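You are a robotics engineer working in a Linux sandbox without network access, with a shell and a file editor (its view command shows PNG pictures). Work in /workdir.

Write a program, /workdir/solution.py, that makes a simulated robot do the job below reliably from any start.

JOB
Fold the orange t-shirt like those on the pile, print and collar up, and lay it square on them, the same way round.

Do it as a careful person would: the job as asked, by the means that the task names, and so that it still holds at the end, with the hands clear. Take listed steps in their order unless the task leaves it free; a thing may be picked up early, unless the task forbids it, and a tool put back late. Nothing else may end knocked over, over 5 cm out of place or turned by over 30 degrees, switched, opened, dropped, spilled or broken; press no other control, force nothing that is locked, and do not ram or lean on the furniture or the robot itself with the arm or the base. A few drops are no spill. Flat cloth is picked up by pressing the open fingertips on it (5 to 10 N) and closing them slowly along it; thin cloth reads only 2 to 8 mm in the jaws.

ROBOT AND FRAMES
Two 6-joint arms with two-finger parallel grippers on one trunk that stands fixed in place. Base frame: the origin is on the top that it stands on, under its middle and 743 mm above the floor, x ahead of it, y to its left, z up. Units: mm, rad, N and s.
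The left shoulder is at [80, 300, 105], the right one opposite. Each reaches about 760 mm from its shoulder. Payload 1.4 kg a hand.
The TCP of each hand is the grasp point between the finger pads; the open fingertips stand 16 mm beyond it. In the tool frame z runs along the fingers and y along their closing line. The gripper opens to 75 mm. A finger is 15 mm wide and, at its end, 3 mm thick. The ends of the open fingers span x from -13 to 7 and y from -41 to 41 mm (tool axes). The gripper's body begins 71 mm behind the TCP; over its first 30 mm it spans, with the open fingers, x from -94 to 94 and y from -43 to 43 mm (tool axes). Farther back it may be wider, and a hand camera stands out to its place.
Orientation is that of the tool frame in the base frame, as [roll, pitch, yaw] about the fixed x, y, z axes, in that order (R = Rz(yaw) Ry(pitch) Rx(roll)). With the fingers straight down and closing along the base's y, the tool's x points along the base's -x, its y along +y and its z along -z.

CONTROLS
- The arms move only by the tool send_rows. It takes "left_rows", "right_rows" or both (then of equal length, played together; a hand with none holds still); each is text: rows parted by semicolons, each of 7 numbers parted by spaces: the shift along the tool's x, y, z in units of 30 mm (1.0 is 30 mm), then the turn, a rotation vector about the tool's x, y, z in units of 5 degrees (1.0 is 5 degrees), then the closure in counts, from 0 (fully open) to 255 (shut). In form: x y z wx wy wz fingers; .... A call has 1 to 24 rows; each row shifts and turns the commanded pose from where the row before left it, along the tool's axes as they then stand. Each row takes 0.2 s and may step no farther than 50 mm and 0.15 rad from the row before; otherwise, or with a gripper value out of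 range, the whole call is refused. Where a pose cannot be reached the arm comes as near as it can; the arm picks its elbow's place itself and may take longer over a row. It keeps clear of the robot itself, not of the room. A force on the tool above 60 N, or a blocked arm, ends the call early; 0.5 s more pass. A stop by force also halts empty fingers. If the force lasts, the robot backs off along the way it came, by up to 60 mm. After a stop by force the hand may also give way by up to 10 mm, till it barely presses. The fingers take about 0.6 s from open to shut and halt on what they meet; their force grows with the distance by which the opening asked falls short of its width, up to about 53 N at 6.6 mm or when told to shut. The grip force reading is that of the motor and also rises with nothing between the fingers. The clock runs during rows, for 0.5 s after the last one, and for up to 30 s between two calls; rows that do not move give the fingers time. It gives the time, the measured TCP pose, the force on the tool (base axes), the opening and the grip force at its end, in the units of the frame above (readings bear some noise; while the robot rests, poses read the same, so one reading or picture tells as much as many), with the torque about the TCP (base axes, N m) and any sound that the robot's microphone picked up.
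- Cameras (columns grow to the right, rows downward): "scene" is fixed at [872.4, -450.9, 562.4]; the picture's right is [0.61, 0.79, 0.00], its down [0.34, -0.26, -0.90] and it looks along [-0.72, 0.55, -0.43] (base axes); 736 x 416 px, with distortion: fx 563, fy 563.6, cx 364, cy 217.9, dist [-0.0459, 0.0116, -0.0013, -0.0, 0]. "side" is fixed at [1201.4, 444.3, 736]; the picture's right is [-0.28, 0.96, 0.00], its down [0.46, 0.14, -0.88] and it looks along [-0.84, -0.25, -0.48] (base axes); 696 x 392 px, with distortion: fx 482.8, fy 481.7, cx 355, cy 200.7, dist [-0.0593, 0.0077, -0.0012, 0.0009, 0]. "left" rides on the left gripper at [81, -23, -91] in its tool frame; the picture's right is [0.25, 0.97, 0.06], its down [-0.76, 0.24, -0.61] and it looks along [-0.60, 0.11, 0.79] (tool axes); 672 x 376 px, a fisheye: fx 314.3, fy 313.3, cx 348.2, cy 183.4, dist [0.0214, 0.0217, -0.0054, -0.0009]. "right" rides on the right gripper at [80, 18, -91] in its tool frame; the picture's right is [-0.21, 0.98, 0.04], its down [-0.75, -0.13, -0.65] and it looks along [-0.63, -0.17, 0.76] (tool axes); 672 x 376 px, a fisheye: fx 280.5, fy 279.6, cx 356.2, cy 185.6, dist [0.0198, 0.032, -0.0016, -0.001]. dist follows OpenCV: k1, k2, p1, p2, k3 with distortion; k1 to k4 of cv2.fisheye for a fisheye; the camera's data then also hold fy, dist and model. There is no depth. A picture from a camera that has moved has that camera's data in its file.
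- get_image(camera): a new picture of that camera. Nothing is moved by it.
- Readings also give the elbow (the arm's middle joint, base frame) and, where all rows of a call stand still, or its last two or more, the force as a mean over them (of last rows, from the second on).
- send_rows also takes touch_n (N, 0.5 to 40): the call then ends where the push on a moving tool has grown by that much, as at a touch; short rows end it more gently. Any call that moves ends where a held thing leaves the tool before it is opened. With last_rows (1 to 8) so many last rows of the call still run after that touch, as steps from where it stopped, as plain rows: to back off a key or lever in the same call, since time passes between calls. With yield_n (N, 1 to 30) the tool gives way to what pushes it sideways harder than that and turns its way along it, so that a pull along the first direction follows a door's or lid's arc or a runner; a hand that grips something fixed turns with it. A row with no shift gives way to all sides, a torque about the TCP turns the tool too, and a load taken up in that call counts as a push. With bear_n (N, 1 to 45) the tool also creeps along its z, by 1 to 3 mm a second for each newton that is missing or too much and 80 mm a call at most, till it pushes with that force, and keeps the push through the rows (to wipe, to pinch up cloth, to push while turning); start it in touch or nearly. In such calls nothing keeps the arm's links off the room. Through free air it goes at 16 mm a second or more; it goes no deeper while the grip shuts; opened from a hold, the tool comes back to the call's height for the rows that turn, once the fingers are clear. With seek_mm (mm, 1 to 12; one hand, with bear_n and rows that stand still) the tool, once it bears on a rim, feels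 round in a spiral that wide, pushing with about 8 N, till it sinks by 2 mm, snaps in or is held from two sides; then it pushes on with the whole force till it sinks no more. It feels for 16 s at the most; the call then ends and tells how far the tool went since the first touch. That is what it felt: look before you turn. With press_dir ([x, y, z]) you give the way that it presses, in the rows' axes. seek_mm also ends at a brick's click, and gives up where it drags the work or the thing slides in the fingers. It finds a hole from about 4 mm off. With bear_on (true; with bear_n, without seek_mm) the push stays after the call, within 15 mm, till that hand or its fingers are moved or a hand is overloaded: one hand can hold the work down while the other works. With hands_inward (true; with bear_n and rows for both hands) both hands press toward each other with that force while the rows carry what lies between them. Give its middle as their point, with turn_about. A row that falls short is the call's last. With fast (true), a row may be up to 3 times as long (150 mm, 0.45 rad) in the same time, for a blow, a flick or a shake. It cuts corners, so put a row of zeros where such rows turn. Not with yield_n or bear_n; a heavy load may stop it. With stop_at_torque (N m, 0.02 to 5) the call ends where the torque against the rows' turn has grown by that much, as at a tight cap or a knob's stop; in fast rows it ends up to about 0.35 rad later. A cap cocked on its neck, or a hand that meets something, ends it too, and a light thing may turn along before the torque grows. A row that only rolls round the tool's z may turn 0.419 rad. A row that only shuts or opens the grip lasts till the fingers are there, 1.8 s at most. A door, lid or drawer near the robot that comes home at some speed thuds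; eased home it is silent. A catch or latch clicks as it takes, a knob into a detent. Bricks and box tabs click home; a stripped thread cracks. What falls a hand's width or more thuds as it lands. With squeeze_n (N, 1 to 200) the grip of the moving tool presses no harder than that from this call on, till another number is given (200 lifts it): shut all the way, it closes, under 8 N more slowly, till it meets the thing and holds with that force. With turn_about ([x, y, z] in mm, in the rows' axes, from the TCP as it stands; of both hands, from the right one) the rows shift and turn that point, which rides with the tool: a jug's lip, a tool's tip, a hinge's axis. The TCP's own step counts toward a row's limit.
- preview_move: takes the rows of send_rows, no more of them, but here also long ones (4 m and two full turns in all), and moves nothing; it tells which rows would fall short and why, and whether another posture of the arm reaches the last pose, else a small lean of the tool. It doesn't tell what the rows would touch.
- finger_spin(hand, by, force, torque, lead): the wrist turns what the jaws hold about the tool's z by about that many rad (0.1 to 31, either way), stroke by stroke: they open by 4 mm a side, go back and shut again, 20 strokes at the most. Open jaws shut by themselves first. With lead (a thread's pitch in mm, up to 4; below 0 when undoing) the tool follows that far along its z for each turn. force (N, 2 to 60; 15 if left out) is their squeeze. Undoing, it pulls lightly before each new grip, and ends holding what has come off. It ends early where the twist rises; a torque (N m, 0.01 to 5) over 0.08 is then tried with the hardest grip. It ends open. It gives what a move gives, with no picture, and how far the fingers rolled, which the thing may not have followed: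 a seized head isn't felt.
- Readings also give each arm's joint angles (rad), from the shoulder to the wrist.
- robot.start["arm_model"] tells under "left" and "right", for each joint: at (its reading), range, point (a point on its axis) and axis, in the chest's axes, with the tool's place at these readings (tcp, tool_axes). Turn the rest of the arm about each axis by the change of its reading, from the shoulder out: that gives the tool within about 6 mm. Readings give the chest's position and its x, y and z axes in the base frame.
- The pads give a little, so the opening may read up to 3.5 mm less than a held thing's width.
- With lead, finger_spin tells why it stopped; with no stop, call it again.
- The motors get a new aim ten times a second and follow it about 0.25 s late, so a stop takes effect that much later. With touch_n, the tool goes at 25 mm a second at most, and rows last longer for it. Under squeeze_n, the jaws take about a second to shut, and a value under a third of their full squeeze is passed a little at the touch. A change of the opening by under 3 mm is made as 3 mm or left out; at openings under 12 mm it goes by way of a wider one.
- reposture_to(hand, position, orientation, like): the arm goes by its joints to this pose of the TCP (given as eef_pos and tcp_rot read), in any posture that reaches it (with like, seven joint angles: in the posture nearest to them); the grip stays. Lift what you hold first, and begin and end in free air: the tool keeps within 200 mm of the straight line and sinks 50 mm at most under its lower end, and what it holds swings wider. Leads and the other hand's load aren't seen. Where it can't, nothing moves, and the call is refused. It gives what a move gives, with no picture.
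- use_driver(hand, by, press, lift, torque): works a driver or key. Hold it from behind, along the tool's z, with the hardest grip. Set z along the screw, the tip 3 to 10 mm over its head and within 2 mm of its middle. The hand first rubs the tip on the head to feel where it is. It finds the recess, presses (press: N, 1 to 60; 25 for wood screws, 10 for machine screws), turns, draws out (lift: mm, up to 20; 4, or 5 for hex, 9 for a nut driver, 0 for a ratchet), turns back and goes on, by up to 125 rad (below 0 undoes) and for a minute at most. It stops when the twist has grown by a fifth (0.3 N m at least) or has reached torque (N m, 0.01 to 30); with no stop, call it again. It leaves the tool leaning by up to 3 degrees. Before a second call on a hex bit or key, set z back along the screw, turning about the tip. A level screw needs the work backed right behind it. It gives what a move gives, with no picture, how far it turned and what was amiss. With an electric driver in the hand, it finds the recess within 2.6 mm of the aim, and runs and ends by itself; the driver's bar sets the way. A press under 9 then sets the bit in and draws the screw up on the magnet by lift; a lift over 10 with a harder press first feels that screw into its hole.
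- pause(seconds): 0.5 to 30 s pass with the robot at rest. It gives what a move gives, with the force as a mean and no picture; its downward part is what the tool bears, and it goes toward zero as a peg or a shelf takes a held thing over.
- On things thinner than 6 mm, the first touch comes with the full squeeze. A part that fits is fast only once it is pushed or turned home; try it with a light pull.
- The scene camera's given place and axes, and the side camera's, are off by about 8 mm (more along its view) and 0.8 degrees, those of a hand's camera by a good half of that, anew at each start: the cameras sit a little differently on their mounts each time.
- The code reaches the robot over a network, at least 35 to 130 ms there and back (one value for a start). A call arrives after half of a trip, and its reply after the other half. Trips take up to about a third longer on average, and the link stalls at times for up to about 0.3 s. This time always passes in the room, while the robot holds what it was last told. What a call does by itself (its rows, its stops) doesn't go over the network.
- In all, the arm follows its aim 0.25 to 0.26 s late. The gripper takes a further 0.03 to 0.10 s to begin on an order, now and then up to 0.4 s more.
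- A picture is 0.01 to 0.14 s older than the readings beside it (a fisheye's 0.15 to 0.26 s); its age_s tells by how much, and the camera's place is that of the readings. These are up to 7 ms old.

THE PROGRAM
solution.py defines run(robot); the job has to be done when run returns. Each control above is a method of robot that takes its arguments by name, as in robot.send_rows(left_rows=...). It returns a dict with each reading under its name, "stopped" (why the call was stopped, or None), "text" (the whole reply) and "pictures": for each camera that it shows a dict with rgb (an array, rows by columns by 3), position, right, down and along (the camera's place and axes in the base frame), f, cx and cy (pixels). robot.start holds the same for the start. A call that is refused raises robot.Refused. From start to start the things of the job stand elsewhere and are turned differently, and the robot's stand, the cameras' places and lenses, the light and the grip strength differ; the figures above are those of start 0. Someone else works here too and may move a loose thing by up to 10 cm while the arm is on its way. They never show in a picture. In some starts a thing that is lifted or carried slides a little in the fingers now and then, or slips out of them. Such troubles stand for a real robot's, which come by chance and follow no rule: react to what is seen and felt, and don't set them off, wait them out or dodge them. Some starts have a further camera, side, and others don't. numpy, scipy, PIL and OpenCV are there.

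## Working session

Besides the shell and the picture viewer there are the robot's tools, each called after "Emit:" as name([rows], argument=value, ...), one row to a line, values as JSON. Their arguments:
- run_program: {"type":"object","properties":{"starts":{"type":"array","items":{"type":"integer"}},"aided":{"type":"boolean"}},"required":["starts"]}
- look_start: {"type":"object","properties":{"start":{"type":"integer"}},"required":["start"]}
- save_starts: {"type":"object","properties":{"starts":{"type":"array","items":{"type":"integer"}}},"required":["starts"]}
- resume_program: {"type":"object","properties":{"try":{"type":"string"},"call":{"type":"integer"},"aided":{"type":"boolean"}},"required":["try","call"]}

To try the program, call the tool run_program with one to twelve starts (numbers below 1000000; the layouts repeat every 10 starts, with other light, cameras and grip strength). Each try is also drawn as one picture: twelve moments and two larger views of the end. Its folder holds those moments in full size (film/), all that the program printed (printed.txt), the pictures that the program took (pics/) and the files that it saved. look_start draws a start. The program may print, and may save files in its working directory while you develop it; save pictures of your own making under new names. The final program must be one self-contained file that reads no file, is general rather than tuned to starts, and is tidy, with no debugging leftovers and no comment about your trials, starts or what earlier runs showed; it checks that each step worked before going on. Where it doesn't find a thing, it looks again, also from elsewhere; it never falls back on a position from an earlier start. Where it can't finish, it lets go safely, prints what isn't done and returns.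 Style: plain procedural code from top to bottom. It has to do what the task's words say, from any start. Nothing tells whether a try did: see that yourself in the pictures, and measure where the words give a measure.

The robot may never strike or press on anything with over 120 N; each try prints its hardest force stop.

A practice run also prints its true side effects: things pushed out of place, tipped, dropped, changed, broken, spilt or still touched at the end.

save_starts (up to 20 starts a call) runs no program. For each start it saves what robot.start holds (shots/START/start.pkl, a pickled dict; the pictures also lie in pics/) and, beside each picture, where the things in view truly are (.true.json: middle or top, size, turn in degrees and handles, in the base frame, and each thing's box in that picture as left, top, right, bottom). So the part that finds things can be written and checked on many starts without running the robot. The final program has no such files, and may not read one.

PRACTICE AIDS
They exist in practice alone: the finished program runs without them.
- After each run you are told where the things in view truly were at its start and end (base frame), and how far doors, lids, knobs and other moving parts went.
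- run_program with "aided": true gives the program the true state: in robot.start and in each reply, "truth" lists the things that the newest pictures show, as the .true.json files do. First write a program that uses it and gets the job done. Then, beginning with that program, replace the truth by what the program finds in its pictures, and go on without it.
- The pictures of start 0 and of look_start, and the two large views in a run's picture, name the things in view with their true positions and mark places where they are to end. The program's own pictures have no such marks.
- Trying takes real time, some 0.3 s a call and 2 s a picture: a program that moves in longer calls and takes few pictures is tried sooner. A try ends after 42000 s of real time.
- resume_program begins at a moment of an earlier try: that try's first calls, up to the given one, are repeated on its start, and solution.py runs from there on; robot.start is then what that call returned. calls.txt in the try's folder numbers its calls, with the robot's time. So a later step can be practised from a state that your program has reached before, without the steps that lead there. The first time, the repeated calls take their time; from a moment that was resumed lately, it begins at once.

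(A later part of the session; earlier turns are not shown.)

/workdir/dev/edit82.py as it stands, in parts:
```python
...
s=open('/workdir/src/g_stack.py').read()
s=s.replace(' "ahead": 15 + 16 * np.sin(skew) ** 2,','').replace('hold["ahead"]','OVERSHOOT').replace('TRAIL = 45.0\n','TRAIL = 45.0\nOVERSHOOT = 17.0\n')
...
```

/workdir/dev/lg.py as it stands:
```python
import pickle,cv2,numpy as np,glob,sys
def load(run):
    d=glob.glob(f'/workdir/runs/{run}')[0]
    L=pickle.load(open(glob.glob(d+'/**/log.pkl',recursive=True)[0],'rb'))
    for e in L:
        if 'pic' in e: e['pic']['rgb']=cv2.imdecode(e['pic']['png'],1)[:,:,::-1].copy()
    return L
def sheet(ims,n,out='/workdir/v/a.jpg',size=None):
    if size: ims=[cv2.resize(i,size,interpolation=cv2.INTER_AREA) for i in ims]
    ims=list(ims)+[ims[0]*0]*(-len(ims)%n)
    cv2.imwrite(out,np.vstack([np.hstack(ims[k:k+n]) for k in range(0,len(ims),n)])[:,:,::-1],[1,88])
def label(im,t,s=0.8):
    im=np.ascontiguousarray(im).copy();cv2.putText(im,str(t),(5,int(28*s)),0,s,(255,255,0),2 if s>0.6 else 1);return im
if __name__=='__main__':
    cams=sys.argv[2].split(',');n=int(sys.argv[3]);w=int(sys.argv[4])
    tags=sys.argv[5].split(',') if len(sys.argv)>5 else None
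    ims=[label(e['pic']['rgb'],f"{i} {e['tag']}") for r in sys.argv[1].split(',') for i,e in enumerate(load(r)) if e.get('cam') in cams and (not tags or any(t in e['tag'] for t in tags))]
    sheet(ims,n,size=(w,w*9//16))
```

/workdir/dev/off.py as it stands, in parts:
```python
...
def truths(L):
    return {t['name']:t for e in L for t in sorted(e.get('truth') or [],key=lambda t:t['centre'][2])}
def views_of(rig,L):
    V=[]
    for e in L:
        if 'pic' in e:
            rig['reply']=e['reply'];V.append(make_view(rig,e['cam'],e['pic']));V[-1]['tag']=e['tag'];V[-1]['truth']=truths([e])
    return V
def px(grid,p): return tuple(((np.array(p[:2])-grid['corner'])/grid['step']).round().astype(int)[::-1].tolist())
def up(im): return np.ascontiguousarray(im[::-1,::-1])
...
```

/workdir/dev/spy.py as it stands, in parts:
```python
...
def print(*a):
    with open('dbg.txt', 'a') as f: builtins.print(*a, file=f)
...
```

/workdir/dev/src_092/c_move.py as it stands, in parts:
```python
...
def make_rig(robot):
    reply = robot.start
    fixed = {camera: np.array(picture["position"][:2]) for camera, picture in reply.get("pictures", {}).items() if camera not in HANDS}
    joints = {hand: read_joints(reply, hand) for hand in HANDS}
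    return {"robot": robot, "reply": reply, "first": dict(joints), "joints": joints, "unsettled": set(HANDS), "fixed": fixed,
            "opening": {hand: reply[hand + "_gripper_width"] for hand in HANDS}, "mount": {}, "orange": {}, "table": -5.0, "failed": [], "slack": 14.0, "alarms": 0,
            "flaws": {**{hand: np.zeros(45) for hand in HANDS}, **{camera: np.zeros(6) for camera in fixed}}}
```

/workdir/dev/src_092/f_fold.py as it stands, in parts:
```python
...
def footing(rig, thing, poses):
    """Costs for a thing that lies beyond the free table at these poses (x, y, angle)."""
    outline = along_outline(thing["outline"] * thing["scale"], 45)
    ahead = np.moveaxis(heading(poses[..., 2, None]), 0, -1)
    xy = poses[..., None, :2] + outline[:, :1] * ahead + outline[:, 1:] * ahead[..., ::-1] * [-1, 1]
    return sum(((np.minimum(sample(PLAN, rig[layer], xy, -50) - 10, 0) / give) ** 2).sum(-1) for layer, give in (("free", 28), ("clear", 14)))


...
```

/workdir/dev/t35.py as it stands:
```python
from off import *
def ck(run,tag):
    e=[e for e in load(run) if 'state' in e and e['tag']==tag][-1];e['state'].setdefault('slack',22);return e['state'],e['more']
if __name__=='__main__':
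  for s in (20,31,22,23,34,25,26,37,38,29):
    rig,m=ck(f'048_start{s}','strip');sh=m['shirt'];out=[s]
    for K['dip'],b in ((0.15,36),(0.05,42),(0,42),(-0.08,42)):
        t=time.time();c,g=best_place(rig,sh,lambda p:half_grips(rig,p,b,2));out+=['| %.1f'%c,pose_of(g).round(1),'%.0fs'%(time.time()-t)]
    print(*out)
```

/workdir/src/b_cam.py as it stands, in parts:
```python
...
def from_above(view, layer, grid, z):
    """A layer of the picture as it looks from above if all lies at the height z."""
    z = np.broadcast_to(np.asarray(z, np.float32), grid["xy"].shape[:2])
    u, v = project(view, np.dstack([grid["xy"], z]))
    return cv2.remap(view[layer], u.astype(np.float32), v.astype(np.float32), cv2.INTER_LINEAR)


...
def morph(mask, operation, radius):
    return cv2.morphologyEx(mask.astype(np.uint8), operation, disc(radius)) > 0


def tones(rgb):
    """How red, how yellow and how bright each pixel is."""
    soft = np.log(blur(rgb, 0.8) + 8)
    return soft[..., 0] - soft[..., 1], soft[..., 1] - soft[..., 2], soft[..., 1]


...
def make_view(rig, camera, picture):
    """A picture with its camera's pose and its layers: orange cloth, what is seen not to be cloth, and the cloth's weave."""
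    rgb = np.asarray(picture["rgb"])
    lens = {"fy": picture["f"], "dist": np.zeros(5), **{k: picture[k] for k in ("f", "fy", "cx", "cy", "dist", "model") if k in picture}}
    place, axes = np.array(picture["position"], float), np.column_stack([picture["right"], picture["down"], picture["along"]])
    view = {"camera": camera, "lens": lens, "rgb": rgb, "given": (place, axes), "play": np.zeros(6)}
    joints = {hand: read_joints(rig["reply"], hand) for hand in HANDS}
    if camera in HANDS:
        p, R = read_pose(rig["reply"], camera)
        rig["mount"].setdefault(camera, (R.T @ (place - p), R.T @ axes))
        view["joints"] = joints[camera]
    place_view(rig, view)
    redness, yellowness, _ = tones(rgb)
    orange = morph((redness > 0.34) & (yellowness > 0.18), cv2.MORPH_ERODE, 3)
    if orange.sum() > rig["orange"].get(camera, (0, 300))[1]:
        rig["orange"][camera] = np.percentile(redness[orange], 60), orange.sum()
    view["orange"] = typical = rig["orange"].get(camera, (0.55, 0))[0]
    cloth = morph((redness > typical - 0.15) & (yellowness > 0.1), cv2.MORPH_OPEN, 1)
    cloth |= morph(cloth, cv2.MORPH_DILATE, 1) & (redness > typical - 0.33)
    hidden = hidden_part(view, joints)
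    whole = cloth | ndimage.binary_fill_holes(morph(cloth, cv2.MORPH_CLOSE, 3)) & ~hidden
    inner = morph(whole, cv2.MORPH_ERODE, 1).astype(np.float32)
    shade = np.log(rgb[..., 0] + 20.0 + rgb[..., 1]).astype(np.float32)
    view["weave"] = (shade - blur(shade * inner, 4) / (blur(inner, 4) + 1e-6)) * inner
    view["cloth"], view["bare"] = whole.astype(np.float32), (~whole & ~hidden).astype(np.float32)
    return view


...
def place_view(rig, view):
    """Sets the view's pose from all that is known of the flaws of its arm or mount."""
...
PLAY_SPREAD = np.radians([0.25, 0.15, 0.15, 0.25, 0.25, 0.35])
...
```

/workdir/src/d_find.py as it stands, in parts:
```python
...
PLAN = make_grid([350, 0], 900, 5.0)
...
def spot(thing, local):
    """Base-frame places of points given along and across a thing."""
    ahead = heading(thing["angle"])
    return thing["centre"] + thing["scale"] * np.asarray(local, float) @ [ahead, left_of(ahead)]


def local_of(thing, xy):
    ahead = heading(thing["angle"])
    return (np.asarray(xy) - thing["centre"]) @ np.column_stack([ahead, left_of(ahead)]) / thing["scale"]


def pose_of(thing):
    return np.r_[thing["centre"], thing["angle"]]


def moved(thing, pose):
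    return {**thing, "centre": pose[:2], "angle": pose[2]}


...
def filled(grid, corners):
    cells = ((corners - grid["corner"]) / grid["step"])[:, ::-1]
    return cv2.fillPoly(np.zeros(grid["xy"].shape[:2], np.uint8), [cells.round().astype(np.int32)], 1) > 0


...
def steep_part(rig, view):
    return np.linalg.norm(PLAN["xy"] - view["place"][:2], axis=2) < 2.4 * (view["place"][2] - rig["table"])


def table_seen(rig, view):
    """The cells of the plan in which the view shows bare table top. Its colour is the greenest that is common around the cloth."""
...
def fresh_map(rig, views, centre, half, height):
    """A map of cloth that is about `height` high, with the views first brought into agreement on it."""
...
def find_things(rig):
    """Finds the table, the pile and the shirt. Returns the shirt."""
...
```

View /workdir/v/a.jpg

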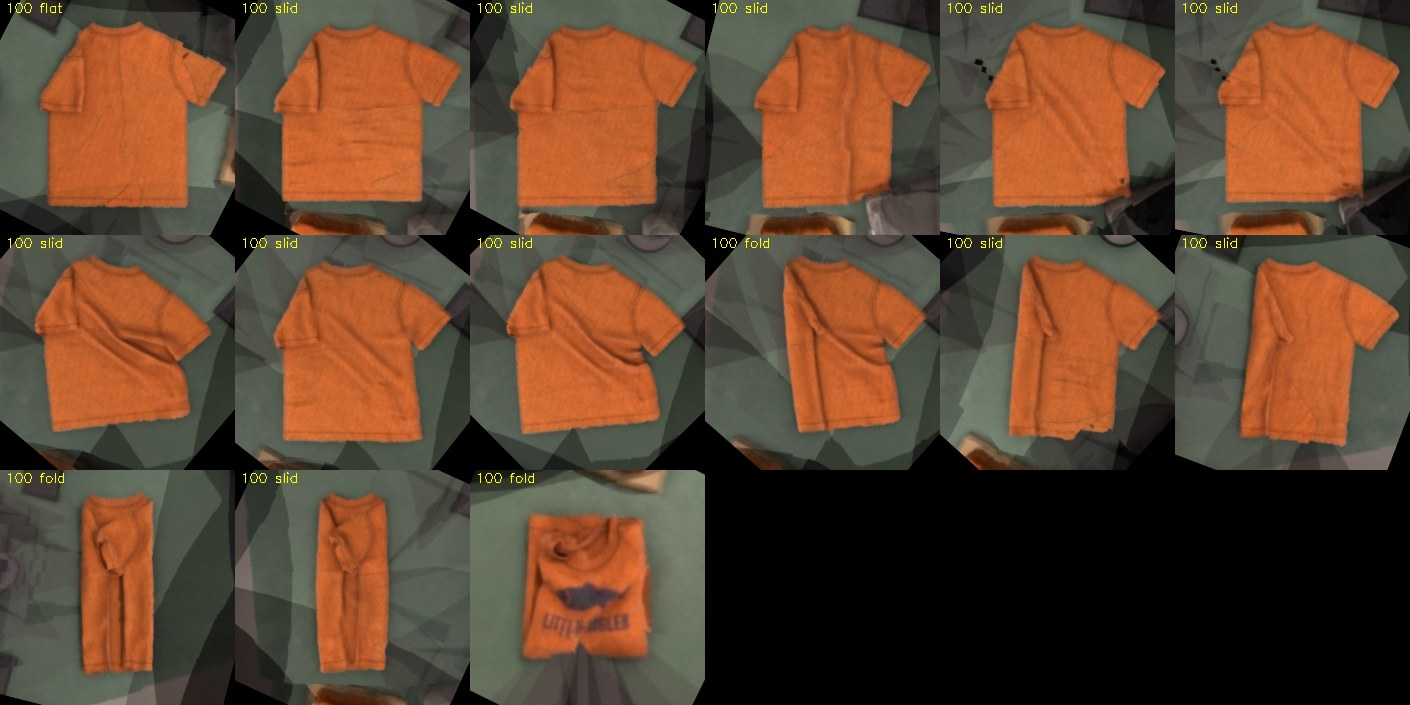

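```bash
cd /workdir/dev; cat > t72.py <<'EOF'
from t35 import *
ims=[]
for run in sys.argv[1:]:
    L=load(run);rig,m=ck(run,'flat');T=truths(L[:60]);sh=m['shirt']
    im=np.dstack([rig['clear']<0,rig['free']>0,rig['top']]).astype('u1')*120;im=cv2.resize(im,None,fx=2,fy=2,interpolation=0)
    def line(P,c): cv2.polylines(im,[np.array([px(PLAN,p) for p in P])*2],True,c,1)
    b=T['shirt basket'];B={'centre':np.array(b['centre'][:2]),'angle':np.radians(b['yaw']),'scale':1};line(spot(B,np.array([[1,1],[1,-1],[-1,-1],[-1,1]])*b['size'][:2]/2),(255,255,255))
    line(spot(sh,sh['outline']),(255,160,0))
    if run=='094_start100':
        g=moved(sh,np.r_[321,194,np.radians(-161)]);line(spot(g,g['outline']),(255,255,0));print(footing(rig,sh,pose_of(g)),b['size'])
    ims.append(label(up(im)[170:520,140:580],run,.45))
sheet(ims,3)
EOF
python t72.py 094_start100 092_start100 087_start90 094_start115 094_start122 094_start116
```

```text
0.012685715 [205.0, 225.0, 65.0]
```

View /workdir/v/a.jpg

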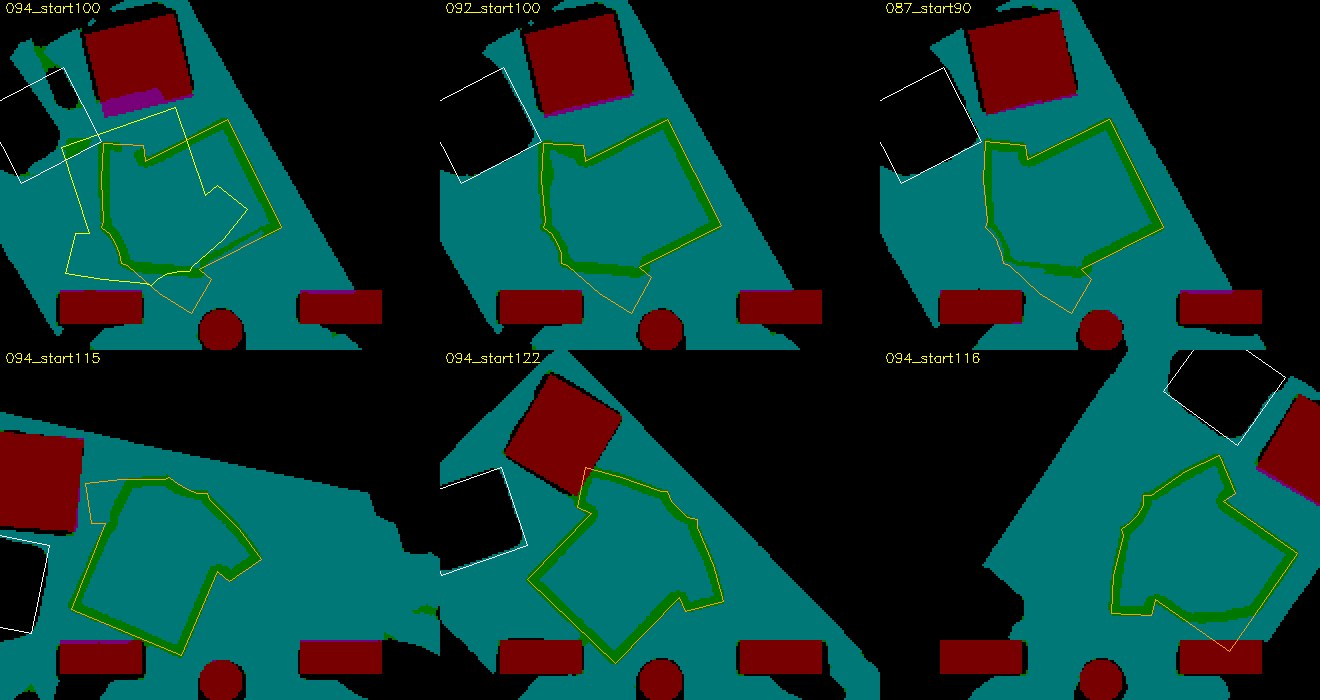

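```bash
cd /workdir/dev; cat > t73.py <<'EOF'
from t35 import *
run='094_start100';L=load(run);rig,m=ck(run,'flat');T=truths(L[:60])
b=T['shirt basket'];B={'centre':np.array(b['centre'][:2]),'angle':np.radians(b['yaw']),'scale':1};inb=(np.abs(local_of(B,PLAN['xy']))<np.array(b['size'][:2])/2-10).all(2)
ims=[]
for e in [e for e in L if 'pic' in e and e['call']<=85]:
    v=views_of(rig,[e])[0];t=table_seen(rig,v);print(e['call'],e['cam'][0],t.sum(),(t&inb).sum(),end=' | ')
    if (t&inb).sum()>30:
        im=from_above(v,'rgb',PLAN,rig['table']);cloth=morph((from_above(v,'cloth',PLAN,rig['table'])>.5)&steep_part(rig,v),cv2.MORPH_OPEN,9)
        ring=morph(cloth,cv2.MORPH_DILATE,12)&(from_above(v,'bare',PLAN,rig['table'])>.99)
        m=np.dstack([cloth,t,ring]).astype('u1')*200
        ims+=[cv2.resize(v['rgb'],(440,350))]+[up(cv2.resize(x,None,fx=2,fy=2))[170:520,140:580] for x in (im,m)]
sheet(ims,3)
EOF
python t73.py
```

```text
0 s 5751 0 | 0 r 0 0 | 0 l 2607 0 | 0 s 11624 0 | 5 l 5423 0 | 8 l 3670 0 | 11 r 5974 0 | 14 r 6106 0 | 17 r 2853 0 | 20 r 4253 0 | 23 r 3744 0 | 26 r 4261 0 | 29 r 11554 0 | 32 r 11243 0 | 35 l 5448 0 | 38 l 3655 0 | 41 l 3506 0 | 44 l 2938 0 | 47 l 4134 0 | 50 l 3877 0 | 53 l 7301 0 | 56 l 6856 0 | 57 s 878 0 | 58 s 12334 0 | 61 l 2944 0 | 64 l 2940 0 | 67 l 4950 0 | 70 l 2714 0 | 73 l 8841 0 | 76 l 7419 0 | 79 r 11523 0 | 82 r 10846 0 | 83 s 2899 0 | 84 s 9746 0 | Traceback (most recent call last):
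  File "/workdir/dev/t73.py", line 12, in <module>
    sheet(ims,3)
    ~~~~~^^^^^^^
  File "/workdir/dev/lg.py", line 10, in sheet
    ims=list(ims)+[ims[0]*0]*(-len(ims)%n)
                   ~~~^^^
IndexError: list index out of range
```

View /workdir/v/a.jpg

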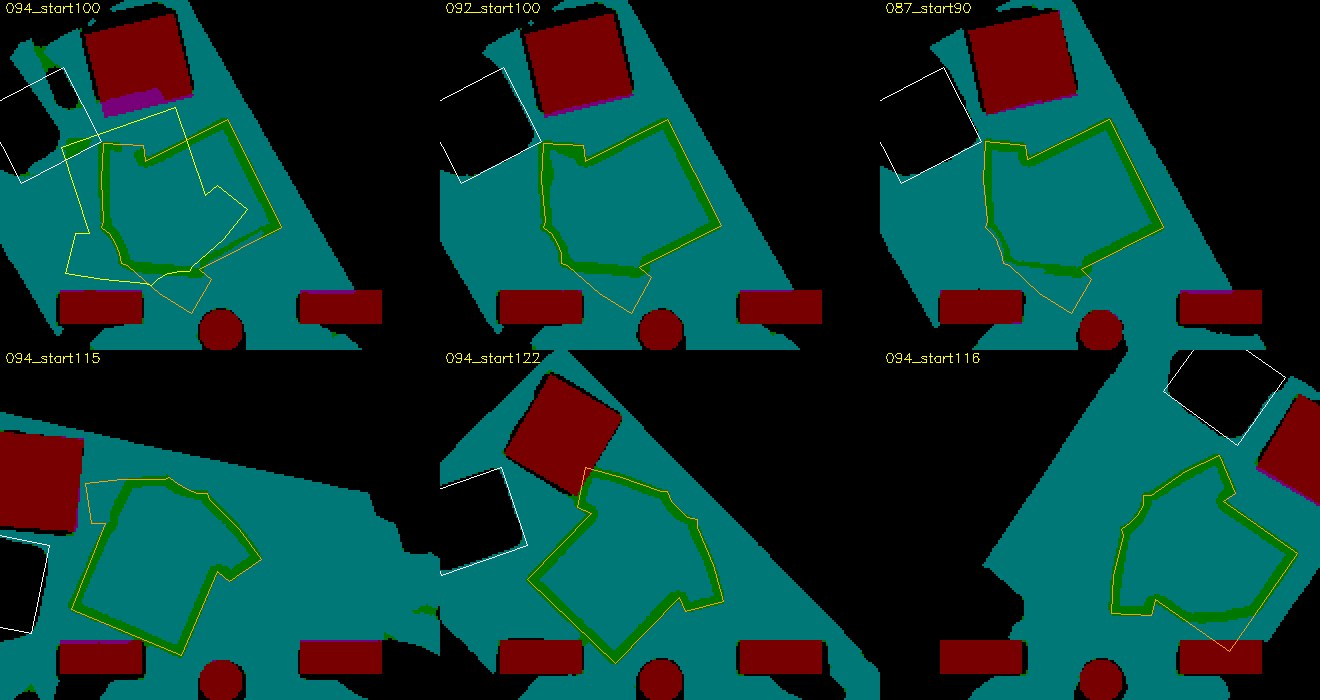

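```bash
cd /workdir/dev; cat > t73.py <<'EOF'
from t35 import *
run='094_start100';L=load(run);rig,m=ck(run,'flat');T=truths(L[:60])
b=T['shirt basket'];B={'centre':np.array(b['centre'][:2]),'angle':np.radians(b['yaw']),'scale':1};inb=(np.abs(local_of(B,PLAN['xy']))<np.array(b['size'][:2])/2-10).all(2)
wrong=rig['top']&inb;print(wrong.sum(),rig['orange']);rig['orange']={}
for e in [e for e in L if 'pic' in e and e['call']<=85]:
    view=views_of(rig,[e])[0];steep=steep_part(rig,view)
    cloth=morph((from_above(view,"cloth",PLAN,rig["table"])>0.5)&steep,cv2.MORPH_OPEN,9);bare=(from_above(view,"bare",PLAN,rig["table"])>0.99)&steep
    r,y,br=tones(from_above(view,"rgb",PLAN,rig["table"]));g=y-r;ring=morph(cloth,cv2.MORPH_DILATE,12)&bare&(r<view['orange']-.53)
    if (bare&wrong).sum()>0.8*wrong.sum() and ring.any(): print(e['call'],e['cam'],'or %.2f'%view['orange'],'ring',ring.sum(),'g pct',np.percentile(g[ring],[20,50,70,80,90]),'basket g %.2f'%np.median(g[wrong&bare]),(bare&wrong).sum(),(table_seen(rig,view)&inb).sum())
EOF
python t73.py
```

```text
444 {'scene': (np.float32(0.5306417), np.int64(15758)), 'right': (np.float32(0.6069703), np.int64(99944)), 'left': (np.float32(0.7061142), np.int64(84119)), 'side': (np.float32(0.53456277), np.int64(26530))}
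11 right or 0.61 ring 2191 g pct [0.19 0.2  0.21 0.22 0.23] basket g -0.05 437 0
17 right or 0.61 ring 1859 g pct [0.18 0.21 0.22 0.22 0.23] basket g -0.05 407 0
```

```bash
cd /workdir/dev; sed -i 's/>0.8\*wrong.sum()/>0.3*wrong.sum()/' t73.py; python t73.py | tail -n +2
```

```text
11 right or 0.61 ring 2191 g pct [0.19 0.2  0.21 0.22 0.23] basket g -0.05 437 0
17 right or 0.61 ring 1859 g pct [0.18 0.21 0.22 0.22 0.23] basket g -0.05 407 0
23 right or 0.61 ring 1495 g pct [0.18 0.2  0.22 0.23 0.24] basket g -0.03 323 0
26 right or 0.61 ring 1914 g pct [0.18 0.2  0.21 0.22 0.23] basket g -0.05 315 0
44 left or 0.71 ring 1947 g pct [0.22 0.25 0.26 0.27 0.28] basket g -0.04 340 0
56 left or 0.71 ring 2307 g pct [0.15 0.25 0.27 0.28 0.29] basket g -0.03 348 0
76 left or 0.71 ring 2567 g pct [0.17 0.25 0.27 0.28 0.29] basket g -0.04 260 0
```

```bash
cd /workdir/dev; cat > t74.py <<'EOF'
from t35 import *
run='094_start100';L=load(run);rig,m=ck(run,'flat');rig['orange']={}
E=[e for e in L if 'pic' in e and e['call']<=85];V=views_of(rig,E)
U=np.any([table_seen(rig,v) for v in V[6:]],0);diff=morph(rig['top']&~U&~filled(PLAN,spot(m['shirt'],m['shirt']['outline'])),cv2.MORPH_OPEN,1);print(diff.sum())
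ims=[up(cv2.resize(np.dstack([diff,U,U*0]).astype('u1')*200,None,fx=2,fy=2))[130:480,140:580]]
S=sorted((((from_above(v,'rgb',PLAN,rig['table']).max(2)>0)&steep_part(rig,v)&diff).sum(),((from_above(v,'bare',PLAN,rig['table'])>.99)&diff).sum(),e['call'],k) for k,(e,v) in enumerate(zip(E,V)))[::-1]
print([(int(a),int(b),c) for a,b,c,k in S[:14]])
for a,b,c,k in sorted(S,key=lambda s:-s[1])[:5]: ims.append(label(up(cv2.resize(from_above(V[k],'rgb',PLAN,rig['table']),None,fx=2,fy=2))[130:480,140:580].copy(),'%d %s'%(c,V[k]['camera']),.5))
sheet(ims,3)
EOF
python t74.py
```

```text
1219
[(1173, 154, 53), (1173, 87, 73), (1139, 256, 83), (1139, 122, 0), (1139, 82, 57), (1121, 658, 76), (1117, 756, 56), (1092, 63, 79), (1075, 903, 11), (968, 281, 0), (968, 39, 61), (959, 48, 64), (942, 27, 67), (936, 872, 17)]
```

View /workdir/v/a.jpg

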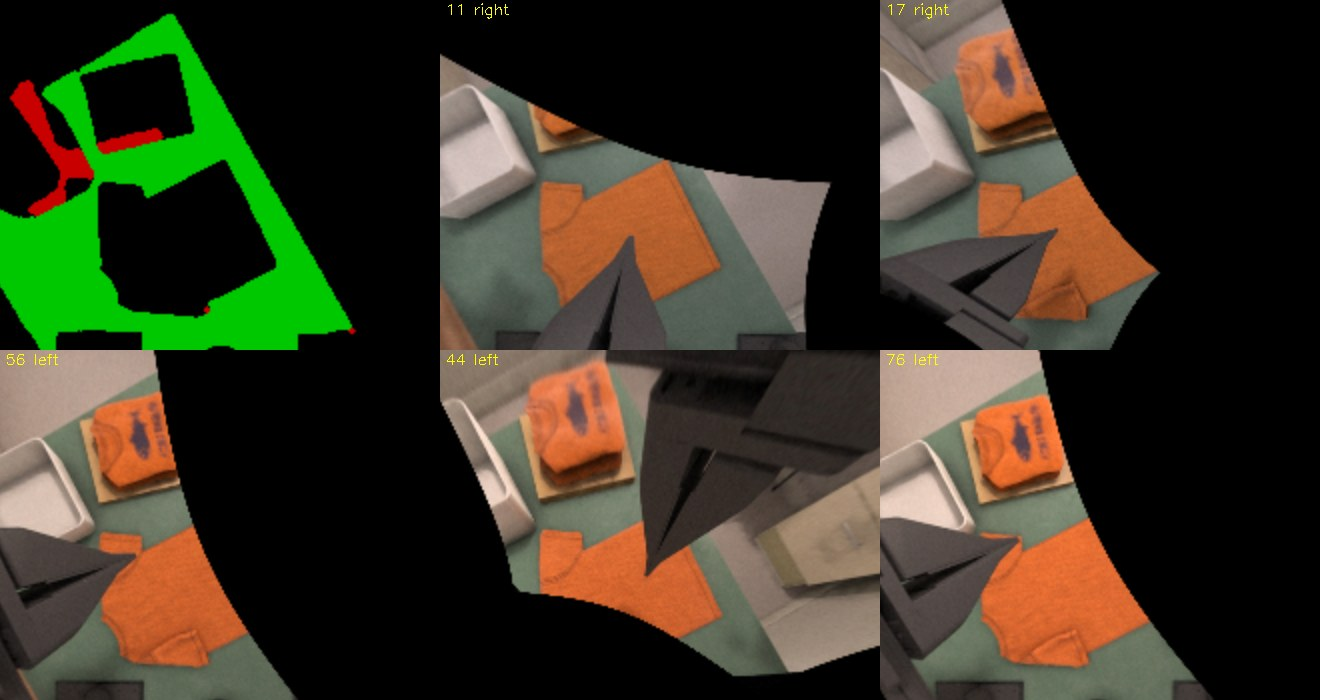

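```bash
cd /workdir/dev; cat > t75.py <<'EOF'
from t35 import *
run='094_start100';L=load(run);rig,m=ck(run,'flat')
E=[e for e in L if 'pic' in e and 71<e['call']<=82];V=views_of(rig,E)
cal=calibrate
def calibrate(rig,ties,**k):
    cal(rig,ties,**k);print([([[id(x) for x in V].index(id(v)) for v in t['views']],len(t['rays'][0]),round(float(t['miss']),1)) for t in ties])
for d in ((0,0),(3,1),(-2,4),(1,-3)):
    for v in V: v['play'][:]=0;place_view(rig,v)
    fresh_map(rig,V,m['shirt']['centre']+d,300,8);print([float(np.abs(v['play']/PLAY_SPREAD).max().round(1)) for v in V])
for e in E: print(e['call'],e['pic'].get('age_s'),e['reply']['clock'],np.round(e['pic']['position']),V[E.index(e)]['place'].round() if 0 else '')
e=[e for e in L if 'map' in e and e['tag']=='flat'][0]['map'];sheet([up(cv2.imdecode(e['rgb'],1)),up(np.dstack([e['height']*5]*3))],2)
EOF
python t75.py; sed -n 71,84p ../runs/094_start100/calls.txt | tr '\n' ';'
```

```text
[0.7, 0.8, 0.7, 0.8]
[0.7, 0.9, 0.8, 0.8]
[0.8, 0.8, 0.8, 0.9]
[0.7, 0.9, 0.8, 0.9]
73 0.165 79.5 [280.  33. 448.] 
76 0.175 82.4 [380. 166. 446.] 
79 0.201 85.8 [210.  91. 460.] 
82 0.178 88.7 [332.  16. 461.] 
71 78.4 s send_rows;72 79.5 s pause;73 79.6 s get_image;74 81.3 s send_rows;75 82.4 s pause;76 82.5 s get_image;77 84.7 s send_rows;78 85.8 s pause;79 85.8 s get_image;80 87.6 s send_rows;81 88.7 s pause;82 88.8 s get_image;83 90.7 s get_image;84 90.8 s get_image;
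```

View /workdir/v/a.jpg

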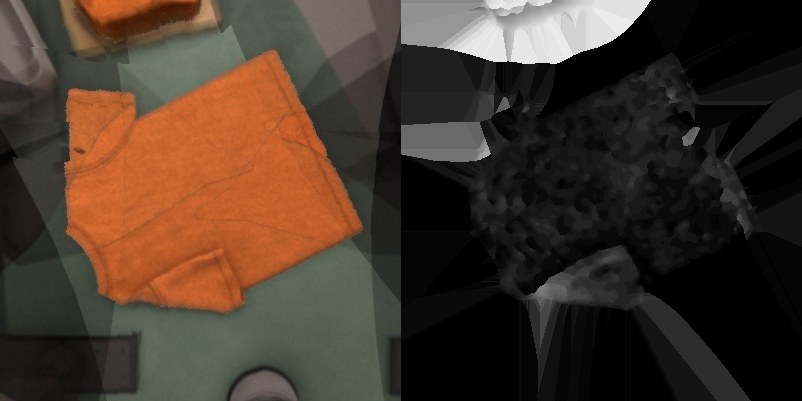

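```bash
cd /workdir/dev; ls ../runs/094_start100/pics | grep png | sed -n 26,36p | tr '\n' ' '; cat > t75.py <<'EOF'
from t35 import *
import off
run='094_start100';L=load(run);rig,m=ck(run,'flat')
E=[e for e in L if 'pic' in e and 71<e['call']<=82]
F=[cv2.imread(f) for f in sorted(glob.glob(f'/workdir/runs/{run}/pics/*.png'))[:45]]
for e in E:
    j=cv2.imdecode(e['pic']['png'],1);d=[np.abs(f.astype(int)-j).mean() if f.shape==j.shape else 99 for f in F];print(round(min(d),2),end=' ');e['pic']['rgb']=np.ascontiguousarray(F[np.argmin(d)][:,:,::-1])
V=views_of(rig,E)
cal=calibrate
def calibrate(rig,ties,**k):
    cal(rig,ties,**k);print([([[id(x) for x in V].index(id(v)) for v in t['views']],len(t['rays'][0]),round(float(t['miss']),1)) for t in ties],end='')
off.calibrate=calibrate;off.cloth_map=lambda *a:0
for d in np.random.default_rng(1).normal(0,2,(10,2)):
    for v in V: v['play'][:]=0;place_view(rig,v)
    fresh_map(rig,V,m['shirt']['centre']+d,300,8);print([float(np.abs(v['play']/PLAY_SPREAD).max().round(1)) for v in V])
EOF
python t75.py
```

```text
074_left.png 078_left.png 081_left.png 085_left.png 088_left.png 092_right.png 095_right.png 096_scene.png 097_side.png 105_scene.png 106_side.png 1.06 1.07 1.07 1.06 [([0, 1], 21, 0.9), ([0, 2], 29, 0.7), ([0, 3], 34, 0.8), ([1, 2], 40, 0.6), ([1, 3], 37, 0.7), ([2, 3], 24, 1.0)][0.8, 1.0, 0.8, 1.0]
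[([0, 1], 20, 0.6), ([0, 2], 30, 0.7), ([0, 3], 34, 0.8), ([1, 2], 40, 0.6), ([1, 3], 38, 0.7), ([2, 3], 27, 1.2)][0.7, 0.9, 0.9, 1.2]
[([0, 1], 20, 0.8), ([0, 2], 31, 0.8), ([0, 3], 38, 0.7), ([1, 2], 40, 0.6), ([1, 3], 29, 0.7), ([2, 3], 18, 0.9)][0.8, 1.0, 0.8, 1.0]
[([0, 1], 18, 0.5), ([0, 2], 31, 0.8), ([0, 3], 29, 0.7), ([1, 2], 40, 0.7), ([1, 3], 29, 0.6), ([2, 3], 27, 1.1)][0.8, 1.0, 0.9, 0.9]
[([0, 1], 16, 1.0), ([0, 2], 27, 0.8), ([0, 3], 31, 0.7), ([1, 2], 36, 0.7), ([1, 3], 37, 0.7), ([2, 3], 23, 0.8)][0.8, 0.9, 0.8, 1.1]
[([0, 1], 20, 0.6), ([0, 2], 30, 0.9), ([0, 3], 33, 0.8), ([1, 2], 40, 0.6), ([1, 3], 32, 0.6), ([2, 3], 33, 1.0)][0.8, 1.0, 0.9, 1.1]
[([0, 1], 20, 0.8), ([0, 2], 36, 0.9), ([0, 3], 29, 0.8), ([1, 2], 32, 0.6), ([1, 3], 28, 0.8), ([2, 3], 25, 1.0)][0.9, 1.1, 0.9, 0.8]
[([0, 1], 25, 0.6), ([0, 2], 29, 0.7), ([0, 3], 26, 0.7), ([1, 2], 40, 0.7), ([1, 3], 31, 0.6), ([2, 3], 27, 0.9)][0.6, 1.0, 0.9, 0.9]
[([0, 1], 17, 0.6), ([0, 2], 32, 1.0), ([0, 3], 32, 0.6), ([1, 2], 31, 0.9), ([1, 3], 35, 0.7), ([2, 3], 21, 1.0)][0.7, 1.0, 0.8, 0.9]
[([0, 1], 19, 0.6), ([0, 2], 33, 0.8), ([0, 3], 35, 0.8), ([1, 2], 32, 0.7), ([1, 3], 35, 0.7), ([2, 3], 26, 1.0)][0.6, 0.9, 0.9, 0.9]
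```

```bash
cd /workdir/dev; cat > t76.py <<'EOF'
from t35 import *
import off
run='094_start100';L=load(run);end,m=ck(run,'flat');T=truths(L[:60])
b=T['shirt basket'];B={'centre':np.array(b['centre'][:2]),'angle':np.radians(b['yaw']),'scale':1};inb=(np.abs(local_of(B,PLAN['xy']))<np.array(b['size'][:2])/2-10).all(2)
E=[e for e in L if 'pic' in e and e['call']<=85]
F=[cv2.imread(f) for f in sorted(glob.glob(f'/workdir/runs/{run}/pics/*.png'))[:40]]
for e in E:
    j=cv2.imdecode(e['pic']['png'],1);d=[np.abs(f.astype(int)-j).mean() if f.shape==j.shape else 99 for f in F];e['pic']['rgb']=np.ascontiguousarray(F[np.argmin(d)][:,:,::-1])
class R: start={**E[0]['reply'],'pictures':{e['cam']:e['pic'] for e in E[:4]}}
rig=make_rig(R);it=iter(E[4:]);V=[]
def nxt(rig,*a):
    e=next(it);V.append(views_of(rig,[e])[0]);V[-1]['call']=e['call'];return V[-1]
off.look=off.take_view=nxt
dp=draw_plan
def d2(rig,views,known=False):
    dp(rig,views,known);print('plan',(rig['top']&inb).sum(),[(v.get('call'),int((table_seen(rig,v)&inb).sum()),float(np.abs(v['play']/PLAY_SPREAD).max().round(1))) for v in views])
off.draw_plan=d2
s=find_things(rig);print((rig['top']&inb).sum(),s['centre'],m['shirt']['centre'],rig['table'],end['table'])
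EOF
python t76.py
```

```text
plan 0 [(None, 0, 0.0), (None, 0, 0.0), (None, 0, 0.0), (None, 0, 0.0)]
plan 0 [(None, 0, 0.0), (None, 0, 0.0), (None, 0, 0.0), (None, 0, 0.0), (5, 0, 0.0), (8, 0, 0.0)]
plan 444 [(11, 0, 0.5), (14, 0, 1.1), (17, 444, 0.0), (20, 0, 0.5), (23, 0, 0.7), (26, 0, 1.1), (29, 0, 0.6), (32, 0, 1.3), (35, 0, 0.5), (38, 0, 0.7), (41, 0, 0.7), (44, 0, 0.3), (47, 0, 0.2), (50, 0, 0.9), (53, 0, 0.4), (56, 0, 1.0), (57, 0, 0.0), (58, 0, 0.0)]
plan 444 [(73, 0, 0.7), (76, 0, 0.8), (79, 0, 0.8), (82, 0, 0.9)]
444 [305.17  95.79] [305.17  95.79] -1.7078202884304376 -1.7078202884304376
```

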